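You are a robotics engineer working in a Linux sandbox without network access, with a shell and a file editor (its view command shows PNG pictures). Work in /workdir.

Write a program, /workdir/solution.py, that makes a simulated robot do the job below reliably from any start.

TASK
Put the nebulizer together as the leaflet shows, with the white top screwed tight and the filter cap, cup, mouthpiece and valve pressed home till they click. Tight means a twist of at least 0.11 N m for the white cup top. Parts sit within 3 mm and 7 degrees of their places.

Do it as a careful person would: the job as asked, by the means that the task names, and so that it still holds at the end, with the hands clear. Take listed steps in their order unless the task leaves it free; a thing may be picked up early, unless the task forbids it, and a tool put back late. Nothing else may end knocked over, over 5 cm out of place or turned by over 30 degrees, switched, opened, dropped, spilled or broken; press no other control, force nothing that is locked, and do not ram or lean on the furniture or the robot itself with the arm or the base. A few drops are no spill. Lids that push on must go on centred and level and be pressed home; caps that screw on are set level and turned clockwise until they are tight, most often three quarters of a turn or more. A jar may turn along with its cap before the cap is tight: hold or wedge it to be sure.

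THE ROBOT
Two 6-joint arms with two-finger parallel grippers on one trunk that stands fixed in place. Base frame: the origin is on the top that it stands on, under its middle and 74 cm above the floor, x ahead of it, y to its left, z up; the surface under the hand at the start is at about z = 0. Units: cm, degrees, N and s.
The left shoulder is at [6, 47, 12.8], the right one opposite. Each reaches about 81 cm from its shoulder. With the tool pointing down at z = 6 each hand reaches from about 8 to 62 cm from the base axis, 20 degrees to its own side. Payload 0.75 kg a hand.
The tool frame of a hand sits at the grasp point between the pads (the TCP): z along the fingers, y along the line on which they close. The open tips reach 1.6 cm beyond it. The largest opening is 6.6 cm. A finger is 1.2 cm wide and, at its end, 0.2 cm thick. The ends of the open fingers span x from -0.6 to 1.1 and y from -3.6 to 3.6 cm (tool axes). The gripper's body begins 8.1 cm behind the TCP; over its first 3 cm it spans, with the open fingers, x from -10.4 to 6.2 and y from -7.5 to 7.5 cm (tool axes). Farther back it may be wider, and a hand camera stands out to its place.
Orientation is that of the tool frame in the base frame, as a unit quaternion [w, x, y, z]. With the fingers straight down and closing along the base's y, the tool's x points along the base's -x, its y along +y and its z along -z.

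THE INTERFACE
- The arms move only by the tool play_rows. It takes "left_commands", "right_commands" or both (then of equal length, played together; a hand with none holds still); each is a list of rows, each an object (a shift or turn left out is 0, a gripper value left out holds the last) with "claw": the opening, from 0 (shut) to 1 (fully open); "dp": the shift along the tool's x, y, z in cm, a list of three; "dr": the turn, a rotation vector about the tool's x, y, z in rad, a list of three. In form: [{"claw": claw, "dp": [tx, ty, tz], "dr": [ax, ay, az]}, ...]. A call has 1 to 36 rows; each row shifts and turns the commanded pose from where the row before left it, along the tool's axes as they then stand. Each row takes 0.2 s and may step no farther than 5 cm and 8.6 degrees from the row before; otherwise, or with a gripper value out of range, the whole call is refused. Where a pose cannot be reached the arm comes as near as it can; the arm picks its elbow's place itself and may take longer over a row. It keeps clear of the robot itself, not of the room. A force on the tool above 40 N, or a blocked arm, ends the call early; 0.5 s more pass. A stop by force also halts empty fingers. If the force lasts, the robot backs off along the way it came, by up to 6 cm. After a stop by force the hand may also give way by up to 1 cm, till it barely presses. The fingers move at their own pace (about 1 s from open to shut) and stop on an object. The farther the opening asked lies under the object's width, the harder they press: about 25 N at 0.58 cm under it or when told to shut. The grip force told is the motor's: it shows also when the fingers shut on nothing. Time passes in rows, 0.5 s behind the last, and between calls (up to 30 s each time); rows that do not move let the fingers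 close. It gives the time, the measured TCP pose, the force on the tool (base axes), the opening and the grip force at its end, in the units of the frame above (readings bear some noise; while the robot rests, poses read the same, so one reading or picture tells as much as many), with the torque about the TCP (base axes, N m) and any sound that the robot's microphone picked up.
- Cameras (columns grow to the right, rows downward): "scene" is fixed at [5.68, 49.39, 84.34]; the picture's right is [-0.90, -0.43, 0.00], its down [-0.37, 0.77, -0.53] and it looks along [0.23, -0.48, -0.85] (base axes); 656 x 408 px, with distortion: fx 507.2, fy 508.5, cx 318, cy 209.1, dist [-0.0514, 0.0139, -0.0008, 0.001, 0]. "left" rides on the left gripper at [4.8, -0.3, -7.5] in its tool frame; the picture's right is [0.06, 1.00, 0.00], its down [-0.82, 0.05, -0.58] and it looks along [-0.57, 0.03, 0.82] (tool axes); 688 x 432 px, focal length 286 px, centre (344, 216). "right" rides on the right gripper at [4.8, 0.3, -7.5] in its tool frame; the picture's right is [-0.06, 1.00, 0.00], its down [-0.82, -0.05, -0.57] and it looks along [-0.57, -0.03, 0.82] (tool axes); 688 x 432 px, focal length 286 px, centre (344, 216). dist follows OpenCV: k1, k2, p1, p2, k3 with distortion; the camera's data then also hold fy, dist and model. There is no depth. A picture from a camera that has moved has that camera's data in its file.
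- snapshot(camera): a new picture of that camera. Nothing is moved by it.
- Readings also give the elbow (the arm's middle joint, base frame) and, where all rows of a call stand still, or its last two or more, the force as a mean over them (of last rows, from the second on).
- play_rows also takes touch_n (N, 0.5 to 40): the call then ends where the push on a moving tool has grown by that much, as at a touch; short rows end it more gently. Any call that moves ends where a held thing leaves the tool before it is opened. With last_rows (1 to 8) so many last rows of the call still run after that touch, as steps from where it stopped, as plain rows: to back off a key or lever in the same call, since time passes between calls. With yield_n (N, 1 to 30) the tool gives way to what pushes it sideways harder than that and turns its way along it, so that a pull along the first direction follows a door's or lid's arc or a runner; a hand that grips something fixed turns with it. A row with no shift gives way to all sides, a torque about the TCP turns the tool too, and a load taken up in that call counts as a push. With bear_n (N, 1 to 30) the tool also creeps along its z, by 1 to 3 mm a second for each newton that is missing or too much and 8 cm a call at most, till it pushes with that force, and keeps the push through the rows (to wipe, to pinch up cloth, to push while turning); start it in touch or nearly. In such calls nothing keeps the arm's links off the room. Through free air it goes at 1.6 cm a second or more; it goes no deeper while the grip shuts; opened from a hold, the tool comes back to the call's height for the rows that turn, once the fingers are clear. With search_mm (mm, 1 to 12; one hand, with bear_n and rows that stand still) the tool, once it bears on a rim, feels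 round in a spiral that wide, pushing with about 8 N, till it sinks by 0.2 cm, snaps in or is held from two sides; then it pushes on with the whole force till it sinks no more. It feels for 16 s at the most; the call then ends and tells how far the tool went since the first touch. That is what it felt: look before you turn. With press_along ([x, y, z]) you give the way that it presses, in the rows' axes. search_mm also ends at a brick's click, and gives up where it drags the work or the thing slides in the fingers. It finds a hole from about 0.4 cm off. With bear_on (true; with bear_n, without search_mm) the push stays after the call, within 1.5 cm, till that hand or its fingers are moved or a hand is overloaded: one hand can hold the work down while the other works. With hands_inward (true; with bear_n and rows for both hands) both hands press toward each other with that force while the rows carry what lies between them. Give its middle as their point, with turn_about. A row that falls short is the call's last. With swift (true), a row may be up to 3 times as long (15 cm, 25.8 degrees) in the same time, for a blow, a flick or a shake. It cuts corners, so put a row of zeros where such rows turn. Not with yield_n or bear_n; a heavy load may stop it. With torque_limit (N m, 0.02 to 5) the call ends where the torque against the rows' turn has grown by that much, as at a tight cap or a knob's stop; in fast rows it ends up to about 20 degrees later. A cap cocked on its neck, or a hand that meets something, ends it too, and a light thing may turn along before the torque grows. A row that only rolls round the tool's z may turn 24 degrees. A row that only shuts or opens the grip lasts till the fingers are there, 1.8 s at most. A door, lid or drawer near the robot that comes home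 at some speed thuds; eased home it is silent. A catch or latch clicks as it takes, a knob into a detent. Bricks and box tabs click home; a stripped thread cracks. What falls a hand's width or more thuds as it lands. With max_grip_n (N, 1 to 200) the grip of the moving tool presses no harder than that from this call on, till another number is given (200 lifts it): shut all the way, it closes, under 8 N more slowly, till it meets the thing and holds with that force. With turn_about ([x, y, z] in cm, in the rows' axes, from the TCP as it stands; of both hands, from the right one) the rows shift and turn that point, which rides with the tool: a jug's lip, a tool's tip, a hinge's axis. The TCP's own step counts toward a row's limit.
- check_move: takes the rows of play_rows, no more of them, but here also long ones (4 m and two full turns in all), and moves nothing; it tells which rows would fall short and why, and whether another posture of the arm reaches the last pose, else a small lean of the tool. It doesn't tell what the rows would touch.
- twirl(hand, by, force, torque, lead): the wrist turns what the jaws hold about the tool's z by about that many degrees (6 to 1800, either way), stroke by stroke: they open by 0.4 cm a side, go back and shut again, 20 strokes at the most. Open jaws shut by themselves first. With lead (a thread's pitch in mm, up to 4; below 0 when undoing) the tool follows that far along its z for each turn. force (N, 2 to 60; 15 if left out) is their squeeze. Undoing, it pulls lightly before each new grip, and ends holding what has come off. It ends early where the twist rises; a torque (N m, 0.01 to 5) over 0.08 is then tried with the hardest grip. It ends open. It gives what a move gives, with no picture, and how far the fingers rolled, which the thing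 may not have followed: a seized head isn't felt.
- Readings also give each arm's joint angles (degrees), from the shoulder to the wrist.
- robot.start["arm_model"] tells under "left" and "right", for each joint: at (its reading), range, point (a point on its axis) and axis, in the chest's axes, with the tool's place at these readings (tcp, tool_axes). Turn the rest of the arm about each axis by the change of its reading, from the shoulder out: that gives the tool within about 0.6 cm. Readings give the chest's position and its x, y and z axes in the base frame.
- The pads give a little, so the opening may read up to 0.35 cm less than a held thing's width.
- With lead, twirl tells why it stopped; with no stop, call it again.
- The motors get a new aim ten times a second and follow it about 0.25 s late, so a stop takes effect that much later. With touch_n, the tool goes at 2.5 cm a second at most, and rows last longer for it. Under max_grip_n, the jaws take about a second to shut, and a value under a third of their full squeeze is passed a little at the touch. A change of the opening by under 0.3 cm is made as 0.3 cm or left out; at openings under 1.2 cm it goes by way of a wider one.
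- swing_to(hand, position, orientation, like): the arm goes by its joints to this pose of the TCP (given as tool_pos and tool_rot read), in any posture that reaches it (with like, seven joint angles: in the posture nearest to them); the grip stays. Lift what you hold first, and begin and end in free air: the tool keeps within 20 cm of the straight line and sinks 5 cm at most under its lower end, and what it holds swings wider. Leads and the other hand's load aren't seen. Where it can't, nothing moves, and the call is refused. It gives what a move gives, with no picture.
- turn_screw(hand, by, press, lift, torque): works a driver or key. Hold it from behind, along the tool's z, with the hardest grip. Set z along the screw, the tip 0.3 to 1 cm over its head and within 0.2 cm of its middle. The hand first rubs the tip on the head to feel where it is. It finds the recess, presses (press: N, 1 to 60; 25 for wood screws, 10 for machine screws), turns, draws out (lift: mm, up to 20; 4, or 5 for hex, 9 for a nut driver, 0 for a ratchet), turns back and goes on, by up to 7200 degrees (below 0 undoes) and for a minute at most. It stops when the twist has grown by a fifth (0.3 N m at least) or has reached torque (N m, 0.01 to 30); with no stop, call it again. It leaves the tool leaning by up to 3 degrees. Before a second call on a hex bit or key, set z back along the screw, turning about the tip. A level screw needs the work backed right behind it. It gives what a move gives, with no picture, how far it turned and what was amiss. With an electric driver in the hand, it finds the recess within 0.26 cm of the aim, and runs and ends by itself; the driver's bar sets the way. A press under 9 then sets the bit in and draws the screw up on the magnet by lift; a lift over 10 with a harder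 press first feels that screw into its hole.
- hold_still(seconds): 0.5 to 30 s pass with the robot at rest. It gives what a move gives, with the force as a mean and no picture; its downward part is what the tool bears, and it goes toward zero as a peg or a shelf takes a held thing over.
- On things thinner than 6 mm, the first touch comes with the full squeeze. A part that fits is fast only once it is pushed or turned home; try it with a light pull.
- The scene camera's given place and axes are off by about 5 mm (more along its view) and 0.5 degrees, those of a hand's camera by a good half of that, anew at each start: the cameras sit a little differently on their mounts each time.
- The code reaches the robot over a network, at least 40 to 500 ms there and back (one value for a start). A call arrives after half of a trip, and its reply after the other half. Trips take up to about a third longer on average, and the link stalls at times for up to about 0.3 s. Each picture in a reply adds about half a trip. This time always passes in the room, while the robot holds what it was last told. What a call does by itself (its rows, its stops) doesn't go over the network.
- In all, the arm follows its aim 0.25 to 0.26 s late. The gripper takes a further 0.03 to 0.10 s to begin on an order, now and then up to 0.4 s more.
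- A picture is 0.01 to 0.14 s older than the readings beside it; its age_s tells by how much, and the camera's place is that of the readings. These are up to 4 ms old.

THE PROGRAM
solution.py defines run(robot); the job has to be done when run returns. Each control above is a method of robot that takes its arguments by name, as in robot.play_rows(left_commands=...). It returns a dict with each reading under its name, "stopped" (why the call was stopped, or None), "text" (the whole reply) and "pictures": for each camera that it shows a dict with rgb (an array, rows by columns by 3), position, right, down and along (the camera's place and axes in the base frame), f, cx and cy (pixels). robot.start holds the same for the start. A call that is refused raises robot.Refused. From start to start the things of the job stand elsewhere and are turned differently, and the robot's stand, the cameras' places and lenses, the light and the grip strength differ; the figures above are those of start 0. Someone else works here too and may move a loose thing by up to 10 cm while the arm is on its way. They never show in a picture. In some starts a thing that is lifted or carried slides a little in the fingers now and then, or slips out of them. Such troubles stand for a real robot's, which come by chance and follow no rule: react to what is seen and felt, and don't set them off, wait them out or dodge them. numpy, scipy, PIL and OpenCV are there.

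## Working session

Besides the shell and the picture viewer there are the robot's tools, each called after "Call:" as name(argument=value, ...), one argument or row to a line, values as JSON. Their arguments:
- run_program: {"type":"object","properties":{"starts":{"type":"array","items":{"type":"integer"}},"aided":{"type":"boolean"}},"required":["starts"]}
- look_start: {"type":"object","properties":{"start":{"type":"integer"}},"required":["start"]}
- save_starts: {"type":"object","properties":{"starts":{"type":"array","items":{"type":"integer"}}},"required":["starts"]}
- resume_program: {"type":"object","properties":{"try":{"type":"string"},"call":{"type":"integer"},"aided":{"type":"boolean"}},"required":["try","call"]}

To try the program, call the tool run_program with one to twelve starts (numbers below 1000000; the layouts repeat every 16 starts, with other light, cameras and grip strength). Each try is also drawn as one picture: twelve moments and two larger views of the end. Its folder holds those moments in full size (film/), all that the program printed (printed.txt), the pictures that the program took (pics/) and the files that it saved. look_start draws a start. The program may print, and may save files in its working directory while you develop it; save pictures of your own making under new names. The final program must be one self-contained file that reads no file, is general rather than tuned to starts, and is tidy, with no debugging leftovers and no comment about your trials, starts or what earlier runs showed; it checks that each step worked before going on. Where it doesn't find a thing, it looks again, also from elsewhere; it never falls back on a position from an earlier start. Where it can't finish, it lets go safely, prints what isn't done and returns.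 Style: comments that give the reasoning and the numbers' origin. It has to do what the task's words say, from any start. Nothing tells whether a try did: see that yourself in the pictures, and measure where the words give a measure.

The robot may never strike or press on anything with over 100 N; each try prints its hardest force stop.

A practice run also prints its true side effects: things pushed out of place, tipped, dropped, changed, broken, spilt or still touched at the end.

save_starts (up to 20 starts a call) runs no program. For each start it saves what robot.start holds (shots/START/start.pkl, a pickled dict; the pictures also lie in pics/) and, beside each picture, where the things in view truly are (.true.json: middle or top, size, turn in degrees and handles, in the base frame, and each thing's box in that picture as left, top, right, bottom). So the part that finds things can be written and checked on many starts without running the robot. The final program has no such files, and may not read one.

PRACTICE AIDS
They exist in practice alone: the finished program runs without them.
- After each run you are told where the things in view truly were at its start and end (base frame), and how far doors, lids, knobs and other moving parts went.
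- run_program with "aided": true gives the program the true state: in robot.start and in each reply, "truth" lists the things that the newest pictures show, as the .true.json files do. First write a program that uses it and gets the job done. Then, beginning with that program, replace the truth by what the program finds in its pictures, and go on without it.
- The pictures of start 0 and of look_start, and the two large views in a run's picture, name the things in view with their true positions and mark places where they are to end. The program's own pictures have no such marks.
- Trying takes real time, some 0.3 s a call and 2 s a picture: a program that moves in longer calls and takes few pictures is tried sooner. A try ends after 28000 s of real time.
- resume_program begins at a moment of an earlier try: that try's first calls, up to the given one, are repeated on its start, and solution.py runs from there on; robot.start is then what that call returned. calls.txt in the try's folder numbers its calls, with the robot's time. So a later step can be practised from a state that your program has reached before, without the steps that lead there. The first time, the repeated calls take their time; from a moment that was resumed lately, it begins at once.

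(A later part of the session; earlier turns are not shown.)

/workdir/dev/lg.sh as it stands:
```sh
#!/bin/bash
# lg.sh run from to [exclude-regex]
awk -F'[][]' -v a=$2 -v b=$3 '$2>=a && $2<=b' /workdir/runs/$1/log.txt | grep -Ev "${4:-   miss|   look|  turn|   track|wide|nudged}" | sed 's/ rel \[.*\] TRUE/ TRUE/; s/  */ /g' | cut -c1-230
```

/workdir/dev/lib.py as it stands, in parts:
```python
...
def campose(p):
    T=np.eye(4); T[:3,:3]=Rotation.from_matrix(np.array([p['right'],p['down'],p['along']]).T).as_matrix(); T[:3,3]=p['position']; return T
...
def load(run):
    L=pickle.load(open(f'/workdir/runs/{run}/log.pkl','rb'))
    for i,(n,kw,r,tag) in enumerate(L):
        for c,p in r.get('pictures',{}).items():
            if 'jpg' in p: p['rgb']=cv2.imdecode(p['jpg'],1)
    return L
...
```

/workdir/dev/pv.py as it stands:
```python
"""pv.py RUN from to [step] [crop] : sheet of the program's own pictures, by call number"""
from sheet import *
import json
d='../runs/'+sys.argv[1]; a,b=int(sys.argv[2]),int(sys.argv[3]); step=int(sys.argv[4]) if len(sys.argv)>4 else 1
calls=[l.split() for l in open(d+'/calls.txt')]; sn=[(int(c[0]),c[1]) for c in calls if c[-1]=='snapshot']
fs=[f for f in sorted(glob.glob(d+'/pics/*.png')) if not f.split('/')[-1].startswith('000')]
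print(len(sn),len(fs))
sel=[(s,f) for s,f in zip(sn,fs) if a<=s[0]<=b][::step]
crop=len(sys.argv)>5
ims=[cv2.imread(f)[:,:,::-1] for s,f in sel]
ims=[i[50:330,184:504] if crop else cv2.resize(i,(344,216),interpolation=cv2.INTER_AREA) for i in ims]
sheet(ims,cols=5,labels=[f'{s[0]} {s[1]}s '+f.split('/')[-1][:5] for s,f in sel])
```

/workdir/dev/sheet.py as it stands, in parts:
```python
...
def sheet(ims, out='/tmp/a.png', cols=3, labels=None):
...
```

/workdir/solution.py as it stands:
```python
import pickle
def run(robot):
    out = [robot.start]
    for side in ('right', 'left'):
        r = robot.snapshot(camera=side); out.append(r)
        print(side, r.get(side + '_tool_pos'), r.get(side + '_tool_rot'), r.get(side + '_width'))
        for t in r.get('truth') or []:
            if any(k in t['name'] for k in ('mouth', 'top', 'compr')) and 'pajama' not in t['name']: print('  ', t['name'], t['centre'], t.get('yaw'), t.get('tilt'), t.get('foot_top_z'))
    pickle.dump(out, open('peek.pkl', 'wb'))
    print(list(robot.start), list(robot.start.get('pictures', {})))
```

```bash
cd /workdir/dev && python3 - <<'EOF'
from lib import *
import json
for r in ('029','030'):
    o=pickle.load(open(f'../runs/{r}_start219/peek.pkl','rb'))[0]
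    print(r,{k:o[k] for k in o if k.startswith('right')})
d='../runs/027_start219/pics/'
for n in ('463','465','467','469','472','474','485'):
    p=json.load(open(d+n+'_right.json')); C=campose(p); print(n,C[:3,3],C[:3,2],C[:3,0])
ims=[cv2.imread(d+n+'_right.png')[:,:,::-1] for n in ('467','469','472','485')]
ims.insert(2,pickle.load(open('../runs/030_start219/peek.pkl','rb'))[1]['pictures']['right']['rgb'])
sheet(ims,cols=2,labels=['419','421','shut','424','436'])
EOF
./lg.sh 028_start219 424 445 'zzz'
```

```text
029 {'right_tool_pos': [30.2, 3.99, 21.52], 'right_tool_rot': [0.178, -0.529, 0.824, 0.098], 'right_force': [5.9, 6.7, 16.3], 'right_torque': [-0.42, 0.15, 0.02], 'right_width': 2.67, 'right_gripper_force': 21.3, 'right_joint angles': [65.1, 26.3, 0.0, 58.3, -1.4, 72.0, -0.2], 'right_elbow': [13.9, -30.1, 37.11]}
030 {'right_tool_pos': [30.19, -24.23, 4.77], 'right_tool_rot': [0.185, -0.005, 0.983, 0.013], 'right_force': [-2.2, -2.2, 2.5], 'right_mean force': [-1.54, -1.56, 3.74], 'right_torque': [0.2, -0.12, 0.13], 'right_width': 2.71, 'right_gripper_force': 22.5, 'right_joint angles': [52.7, -1.5, 0.0, 132.2, -26.4, 37.7, 71.5], 'right_elbow': [9.1, -42.9, 42.91], "right joints allow a turn about the tool's z of": [100.0, -240.0]}
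463 [ 23.06 -24.18  14.68] [ 0.84 -0.02 -0.55] [0.05 1.   0.03]
465 [ 23.05 -24.15  13.31] [ 0.84 -0.01 -0.55] [0.05 1.   0.05]
467 [ 22.94 -24.23  10.77] [ 0.83 -0.01 -0.55] [0.04 1.   0.05]
469 [ 22.96 -24.25  10.16] [ 0.83 -0.01 -0.55] [0.04 1.   0.05]
472 [ 23.05 -24.35  12.96] [ 0.83 -0.01 -0.56] [0.04 1.   0.04]
474 [22.61 -0.68 28.17] [ 0.41  0.74 -0.53] [-0.88  0.48 -0.  ]
485 [26.79 -2.61 26.56] [ 0.4   0.75 -0.52] [-0.88  0.47 -0.  ]
[424] look left compr=0.95 right=0.95 top=0.84 mouth=0.87 valve=1.00
[424] off top [ 0.01 -0.03 -0.08] 0.2 -9.6
[424] == fit mouthpiece 0
[424] off mouthpiece [ 8.31 -26.82 -13.62] 0.1 -65.4
[427] look right right=1.00 mouth=0.81
[429] look right compr=0.81 right=1.00 mouth=0.80 valve=0.99
[429] EST mouthpiece [ 31.28 -24.68 0.34] yaw -81.8 tilt 0.1 TRUE [29.7, -25.3, 2.7] yaw -82.0 tilt 0 z [0.4, 4.9]
[429] plan 1.56 right 20
[432] look right right=1.00 mouth=0.93
[433] miss [ 0.01 -0.02 0.09 0.12 0.14 -0.08]
[434] look right right=1.00 mouth=0.92
[435] miss [-0. 0.06 0.06 -0. 0.12 0.08]
[436] look right right=1.00 mouth=0.92
[437] miss [ 0.02 0.07 0.18 -0.02 0.11 -0.03]
[438] look right right=1.00 mouth=0.92
[438] EST mouthpiece [ 31.27 -24.68 0.36] yaw -81.7 tilt 0.1 TRUE [29.7, -25.3, 2.7] yaw -82.0 tilt 0 z [0.4, 4.9]
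[439] shut 2.69 22.6
[441] look right right=1.00
[441] wide track 0.05 0.85 0.83 [-0.03 -0. 0.05 -0.43 0.01 -1.65]
[441] track 0.85 [-0.05 0. 0.05 -0.48 -0.35 -1.71] w 2.69 22.8
[443] look right compr=0.79 left =0.97
[443] wide track 0.05 0.77 0.77 [-0.15 -0.01 0.06 -0.63 -3.03 -1.75]
[443] wide track 0.1 0.77 0.78 [-0.12 -0. 0.04 -0.64 -2.73 -1.67]
[443] track 0.77 [-0.13 -0. 0.06 -0.65 -2.69 -1.73] w 2.69 22.3
[445] look right compr=0.88 left =1.00
[445] wide track 0.05 0.8 0.83 [-0.02 -0.01 0.01 0.19 -0.24 0.17]
[445] wide track 0.1 0.8 0.8 [ 0. -0.01 0. 0.25 0.12 0.22]
[445] track 0.8 [ 0. -0.01 0. 0.25 0.12 0.22] w 2.69 22.0
```

View /tmp/a.png

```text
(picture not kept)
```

```bash
cd /workdir && ls runs | tail -18 && ls runs/027_start219/pics | wc -l && cat dev/k1.py dev/k2.py dev/slides.py; cp dev/backup/final_027.py solution.py
```

```text
026_start95
027_start208
027_start209
027_start210
027_start211
027_start212
027_start213
027_start214
027_start215
027_start216
027_start217
027_start218
027_start219
028_start209
028_start210
028_start219
029_start219
030_start219
430
"""collect held sequences (pick .. first release) with truth into /tmp/held/*.pkl"""
from lib import *
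import re
os.makedirs('/tmp/held',exist_ok=True)
for d in sorted(sum([glob.glob(f'../runs/{a}*') for a in sys.argv[1:]],[])):
    if not os.path.exists(d+'/log.pkl'): continue
    L=pickle.load(open(d+'/log.pkl','rb')); K=pickle.load(open(d+'/kept.pkl','rb')); txt=open(d+'/log.txt').read().split('\n')
    lined=[max(x for x in K if x<=int(re.match(r'\[(\d+)',l).group(1))) for l in txt if ' lined ' in l]
    seqs=[]; cur=[]
    for i in sorted(K):
        if K[i]['load']: cur.append(i)
        elif cur: seqs.append(cur); cur=[]
    for s in seqs:
        if not set(s)&set(lined): continue
        s=s[:20]; name=K[s[0]]['load'][0]
        pickle.dump(dict(run=d[8:],name=name,L={i:L[i] for i in s},K={i:K[i] for i in s},lined=[i for i in lined if i in s]),open(f'/tmp/held/{name}_{d[8:]}_{s[0]}.pkl','wb'))
"""replay in-hand tracking: python3 k2.py name variant [-v]"""
from lib import *
import types
QUIET.append(1)
def frames(f):
    S=pickle.load(open(f,'rb'))
    for i in S['L']:
        for p in S['L'][i][2]['pictures'].values(): p['rgb']=cv2.imdecode(p['jpg'],1)
    return S
def err(S,i,pose):
    name=S['name']; k=S['K'][i]; T={NAMES.get(t['name']):t for t in S['L'][i][2].get('truth') or []}
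    if name not in T or 'compressor' not in T: return None
    c,t=T['compressor'],T[name]; seat=true_pose(c)@shift(*PARTS[name].seat); P=k['tool']@pose
    Ce=k['things']['compressor']@shift(*PARTS[name].seat); rel=inverse(Ce)@P
    mid=(0,-1.45 if name=='mouthpiece' else 0,PARTS[name].height/2)
    h=inverse(upright(inverse(Ce)@k['tool']))[:3,:3]@(carry(inverse(seat),t['centre'])-carry(rel,mid)); per=PARTS[name].period
    return np.r_[h,t['tilt'],tilt_of(rel),wrapped(t['yaw']-c['yaw']-heading(rel[:,0]),per) if per else 0]
def replay(S,track):
    name=S['name']; load=None; out={}
    for i in sorted(S['K']):
        k=S['K'][i]; v,B=scene_of(S['L'],S['K'],i); body=B.pop(name)
        if load is None: load=Load(name,body.shape,k['load'][1],None,0)
        arm=types.SimpleNamespace(tool=k['tool'],load=load,width=k['width'],side='x',reply={'x_gripper_force':0})
        track(types.SimpleNamespace(look=lambda a:v,things=B),arm); out[i]=load.pose
    return out
if __name__=='__main__':
    name=sys.argv[1]; track=Bench.track
    if sys.argv[2]!='-': exec(open(sys.argv[2]).read())
    E=[]
    for f in sorted(glob.glob(f'/tmp/held/{name}_*')):
        S=frames(f); i=S['lined'][0]; S['K']={j:k for j,k in S['K'].items() if j<=i}; o=replay(S,track); e=err(S,i,o[i])
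        if e is None: continue
        E.append(e)
        if '-v' in sys.argv and (np.hypot(*e[:2])>0.11 or abs(e[3]-e[4])>1.8 or (abs(e[5])>1.8 and name!='cup')): print(S['run'],i,e)
    E=np.array(E); print(name,len(E),'mean',E[:,:3].mean(0),'rms xyz',E[:,:3].std(0).round(3).tolist(),'tilt rms %.2f max %.1f'%(np.sqrt(np.mean((E[:,3]-E[:,4])**2)),np.abs(E[:,3]-E[:,4]).max()),'yaw rms %.2f'%np.sqrt(np.mean(E[:,5]**2)))
import sys,re,glob,numpy as np
for f in sorted(sum((glob.glob(f'/workdir/runs/{a}*/log.txt') for a in sys.argv[1:]),[])):
    name=None; acc={}
    for l in open(f):
        m=re.search(r'== fit (\w+)',l)
        if m: name=m[1]
        m=re.match(r'\[(\d+)\]    track ([\d.]+) \[(.*?)\]',l)
        if m: acc.setdefault(name,[]).append((int(m[1]),float(m[2]),np.array(m[3].split(),float)))
    for n,v in acc.items():
        tot=sum(x[2] for x in v); big=[(i,s,x[[0,2,4]].tolist()) for i,s,x in v if np.abs(x[:3]).max()>0.13 or s<0.6]
        if big: print(f.split('/')[-2],n,'total',tot.round(2),big)
```

```bash
cd /workdir/dev && python3 pv.py 027_start219 500 580 1 c
```

```text
212 212
```

View /tmp/a.png

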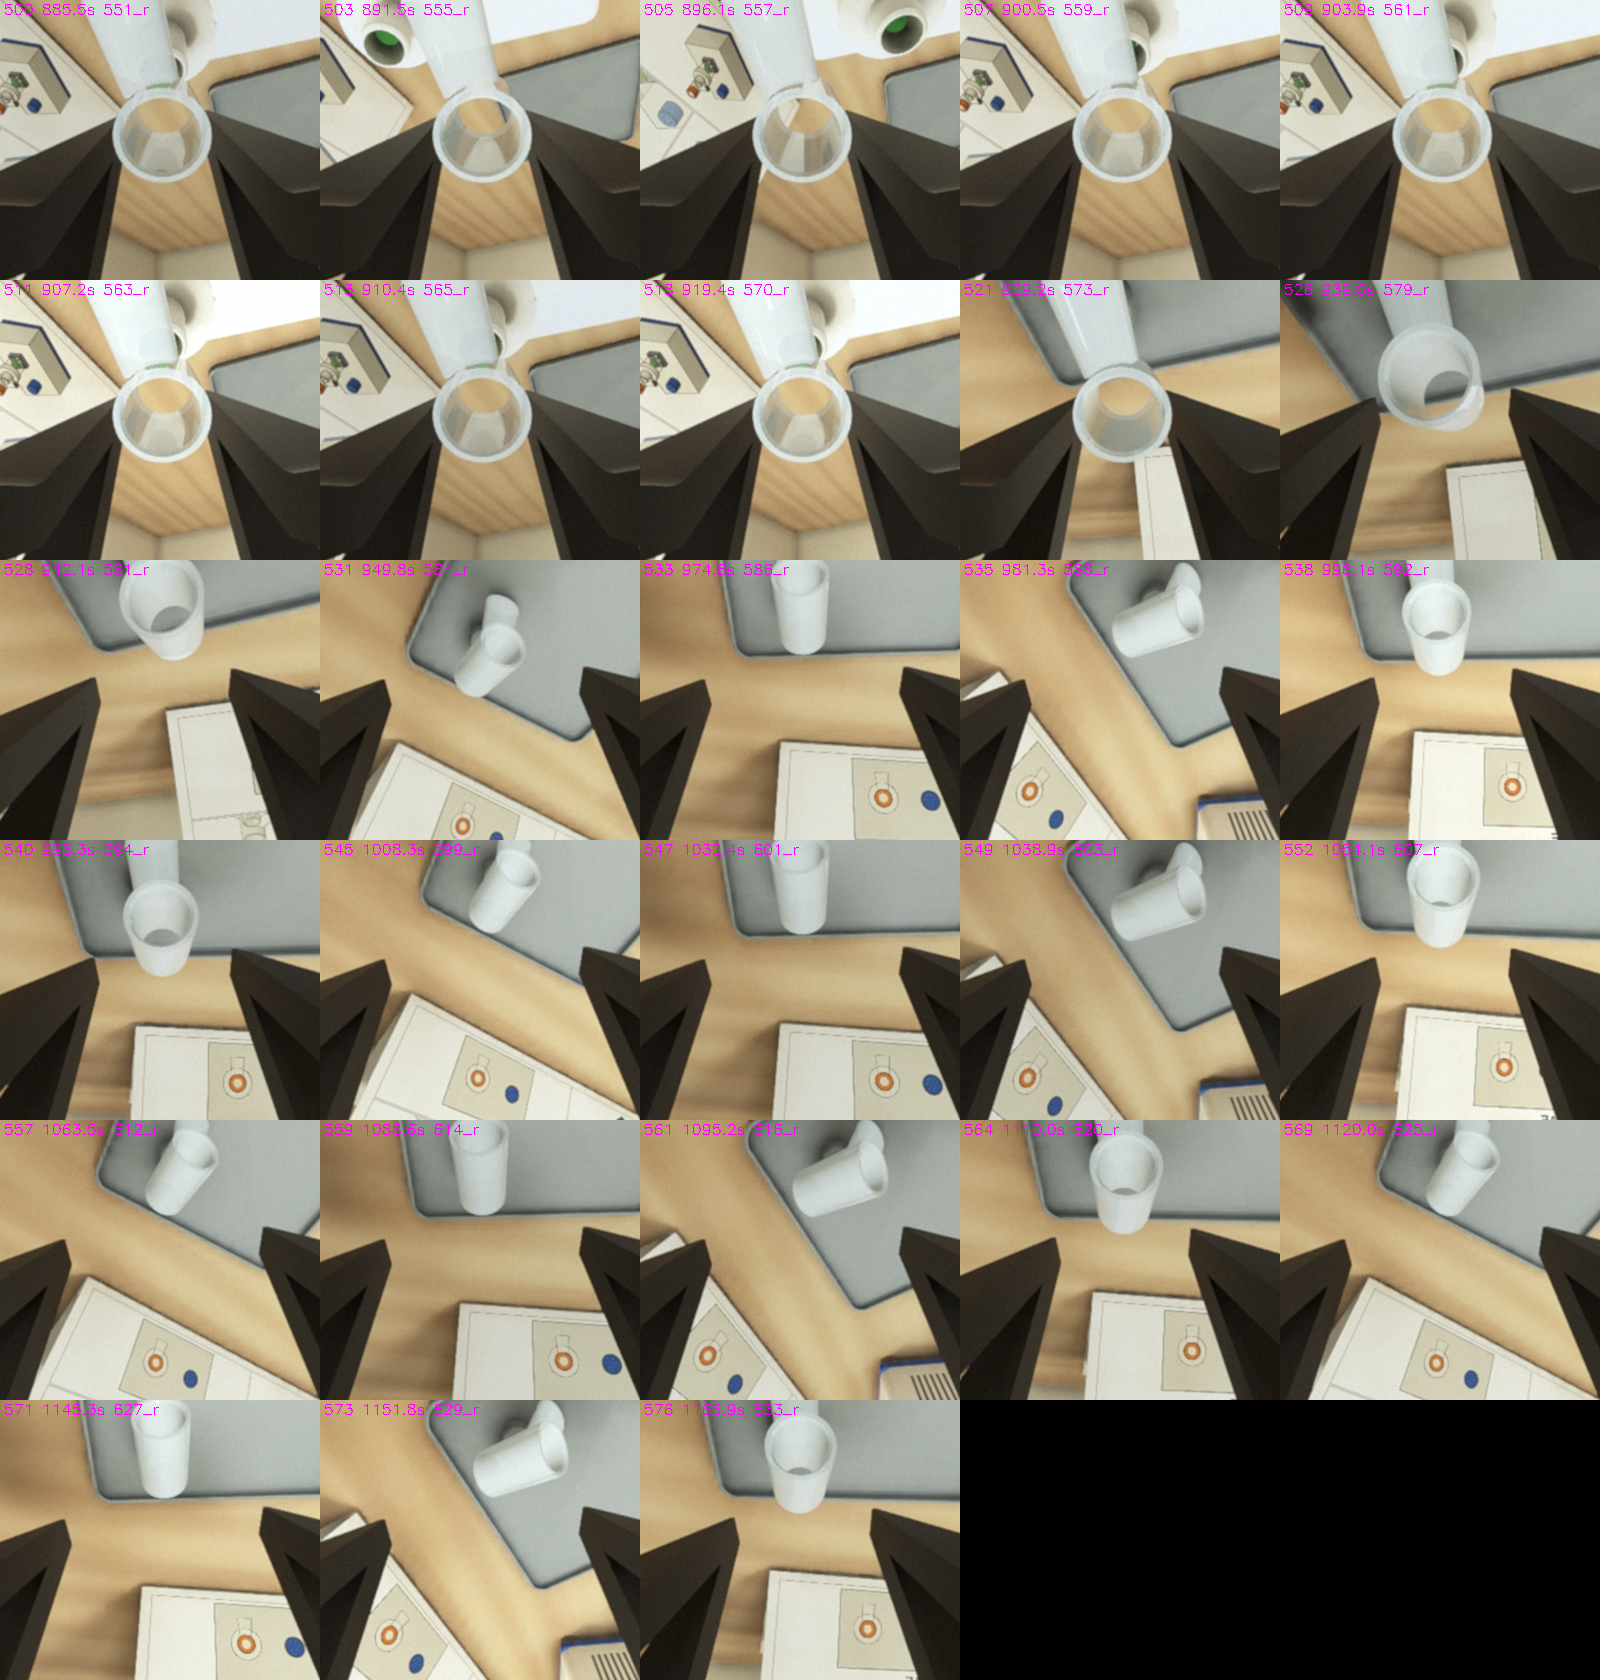

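```bash
cd /workdir/dev && python3 pv.py 027_start209 20 663 5
```

```text
216 216
```

View /tmp/a.png

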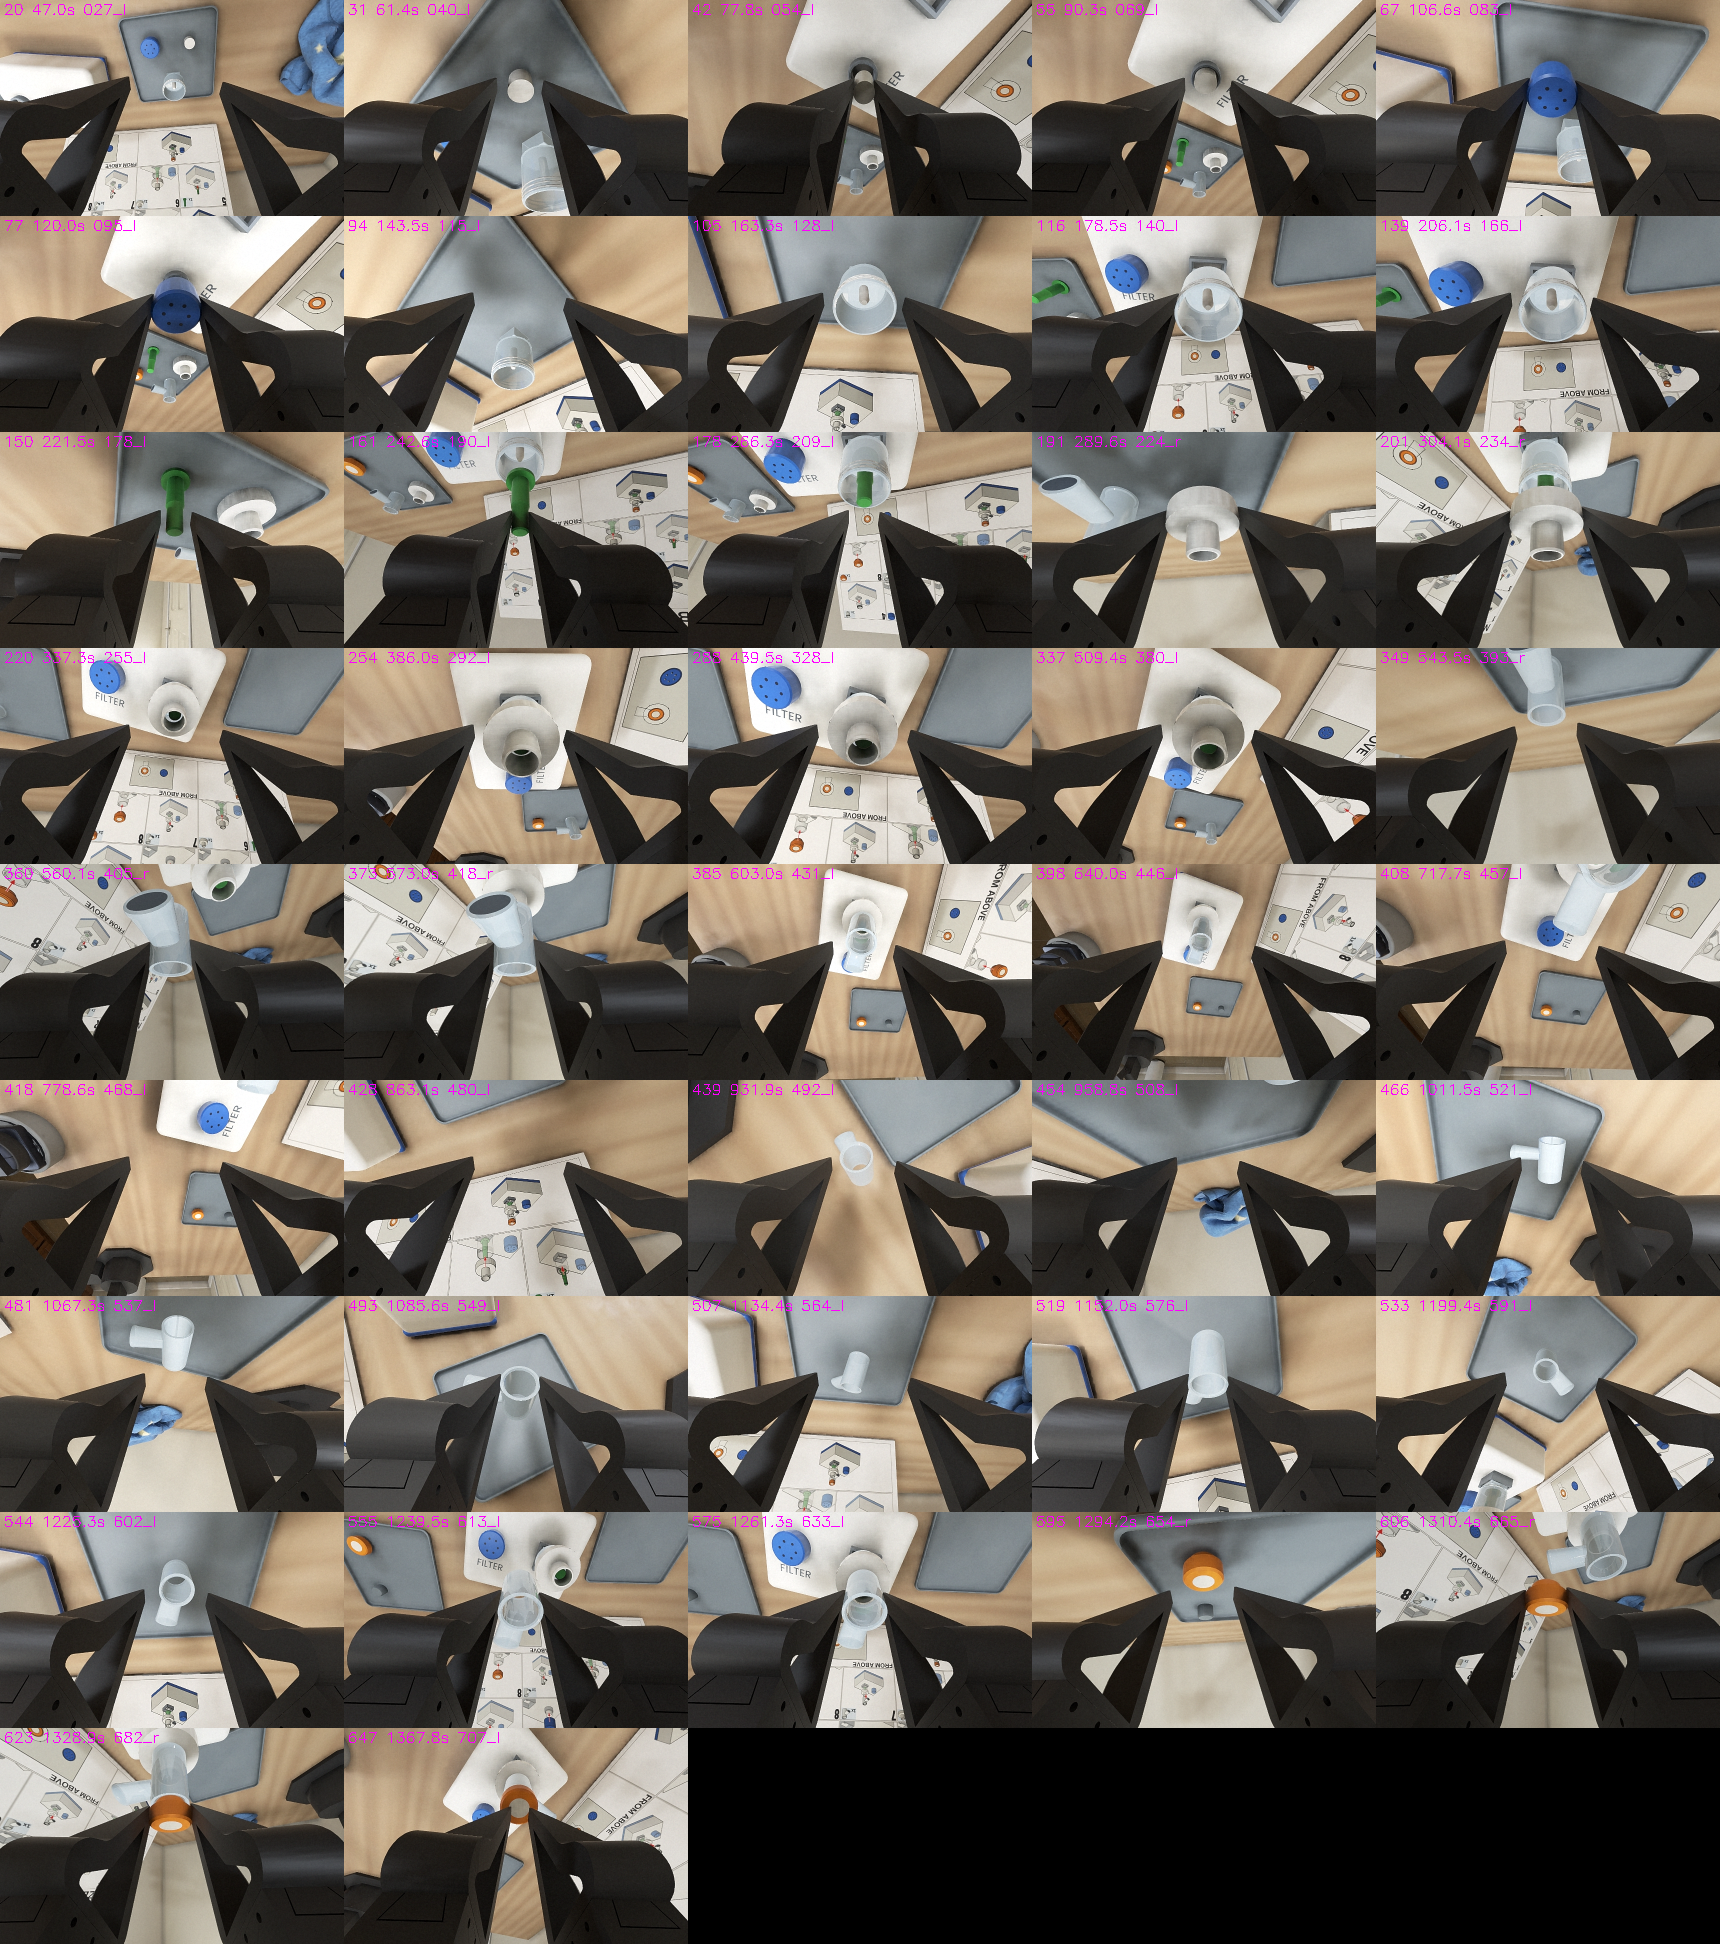

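```bash
cd /workdir/dev && python3 pv.py 027_start209 374 432 1
```

```text
216 216
```

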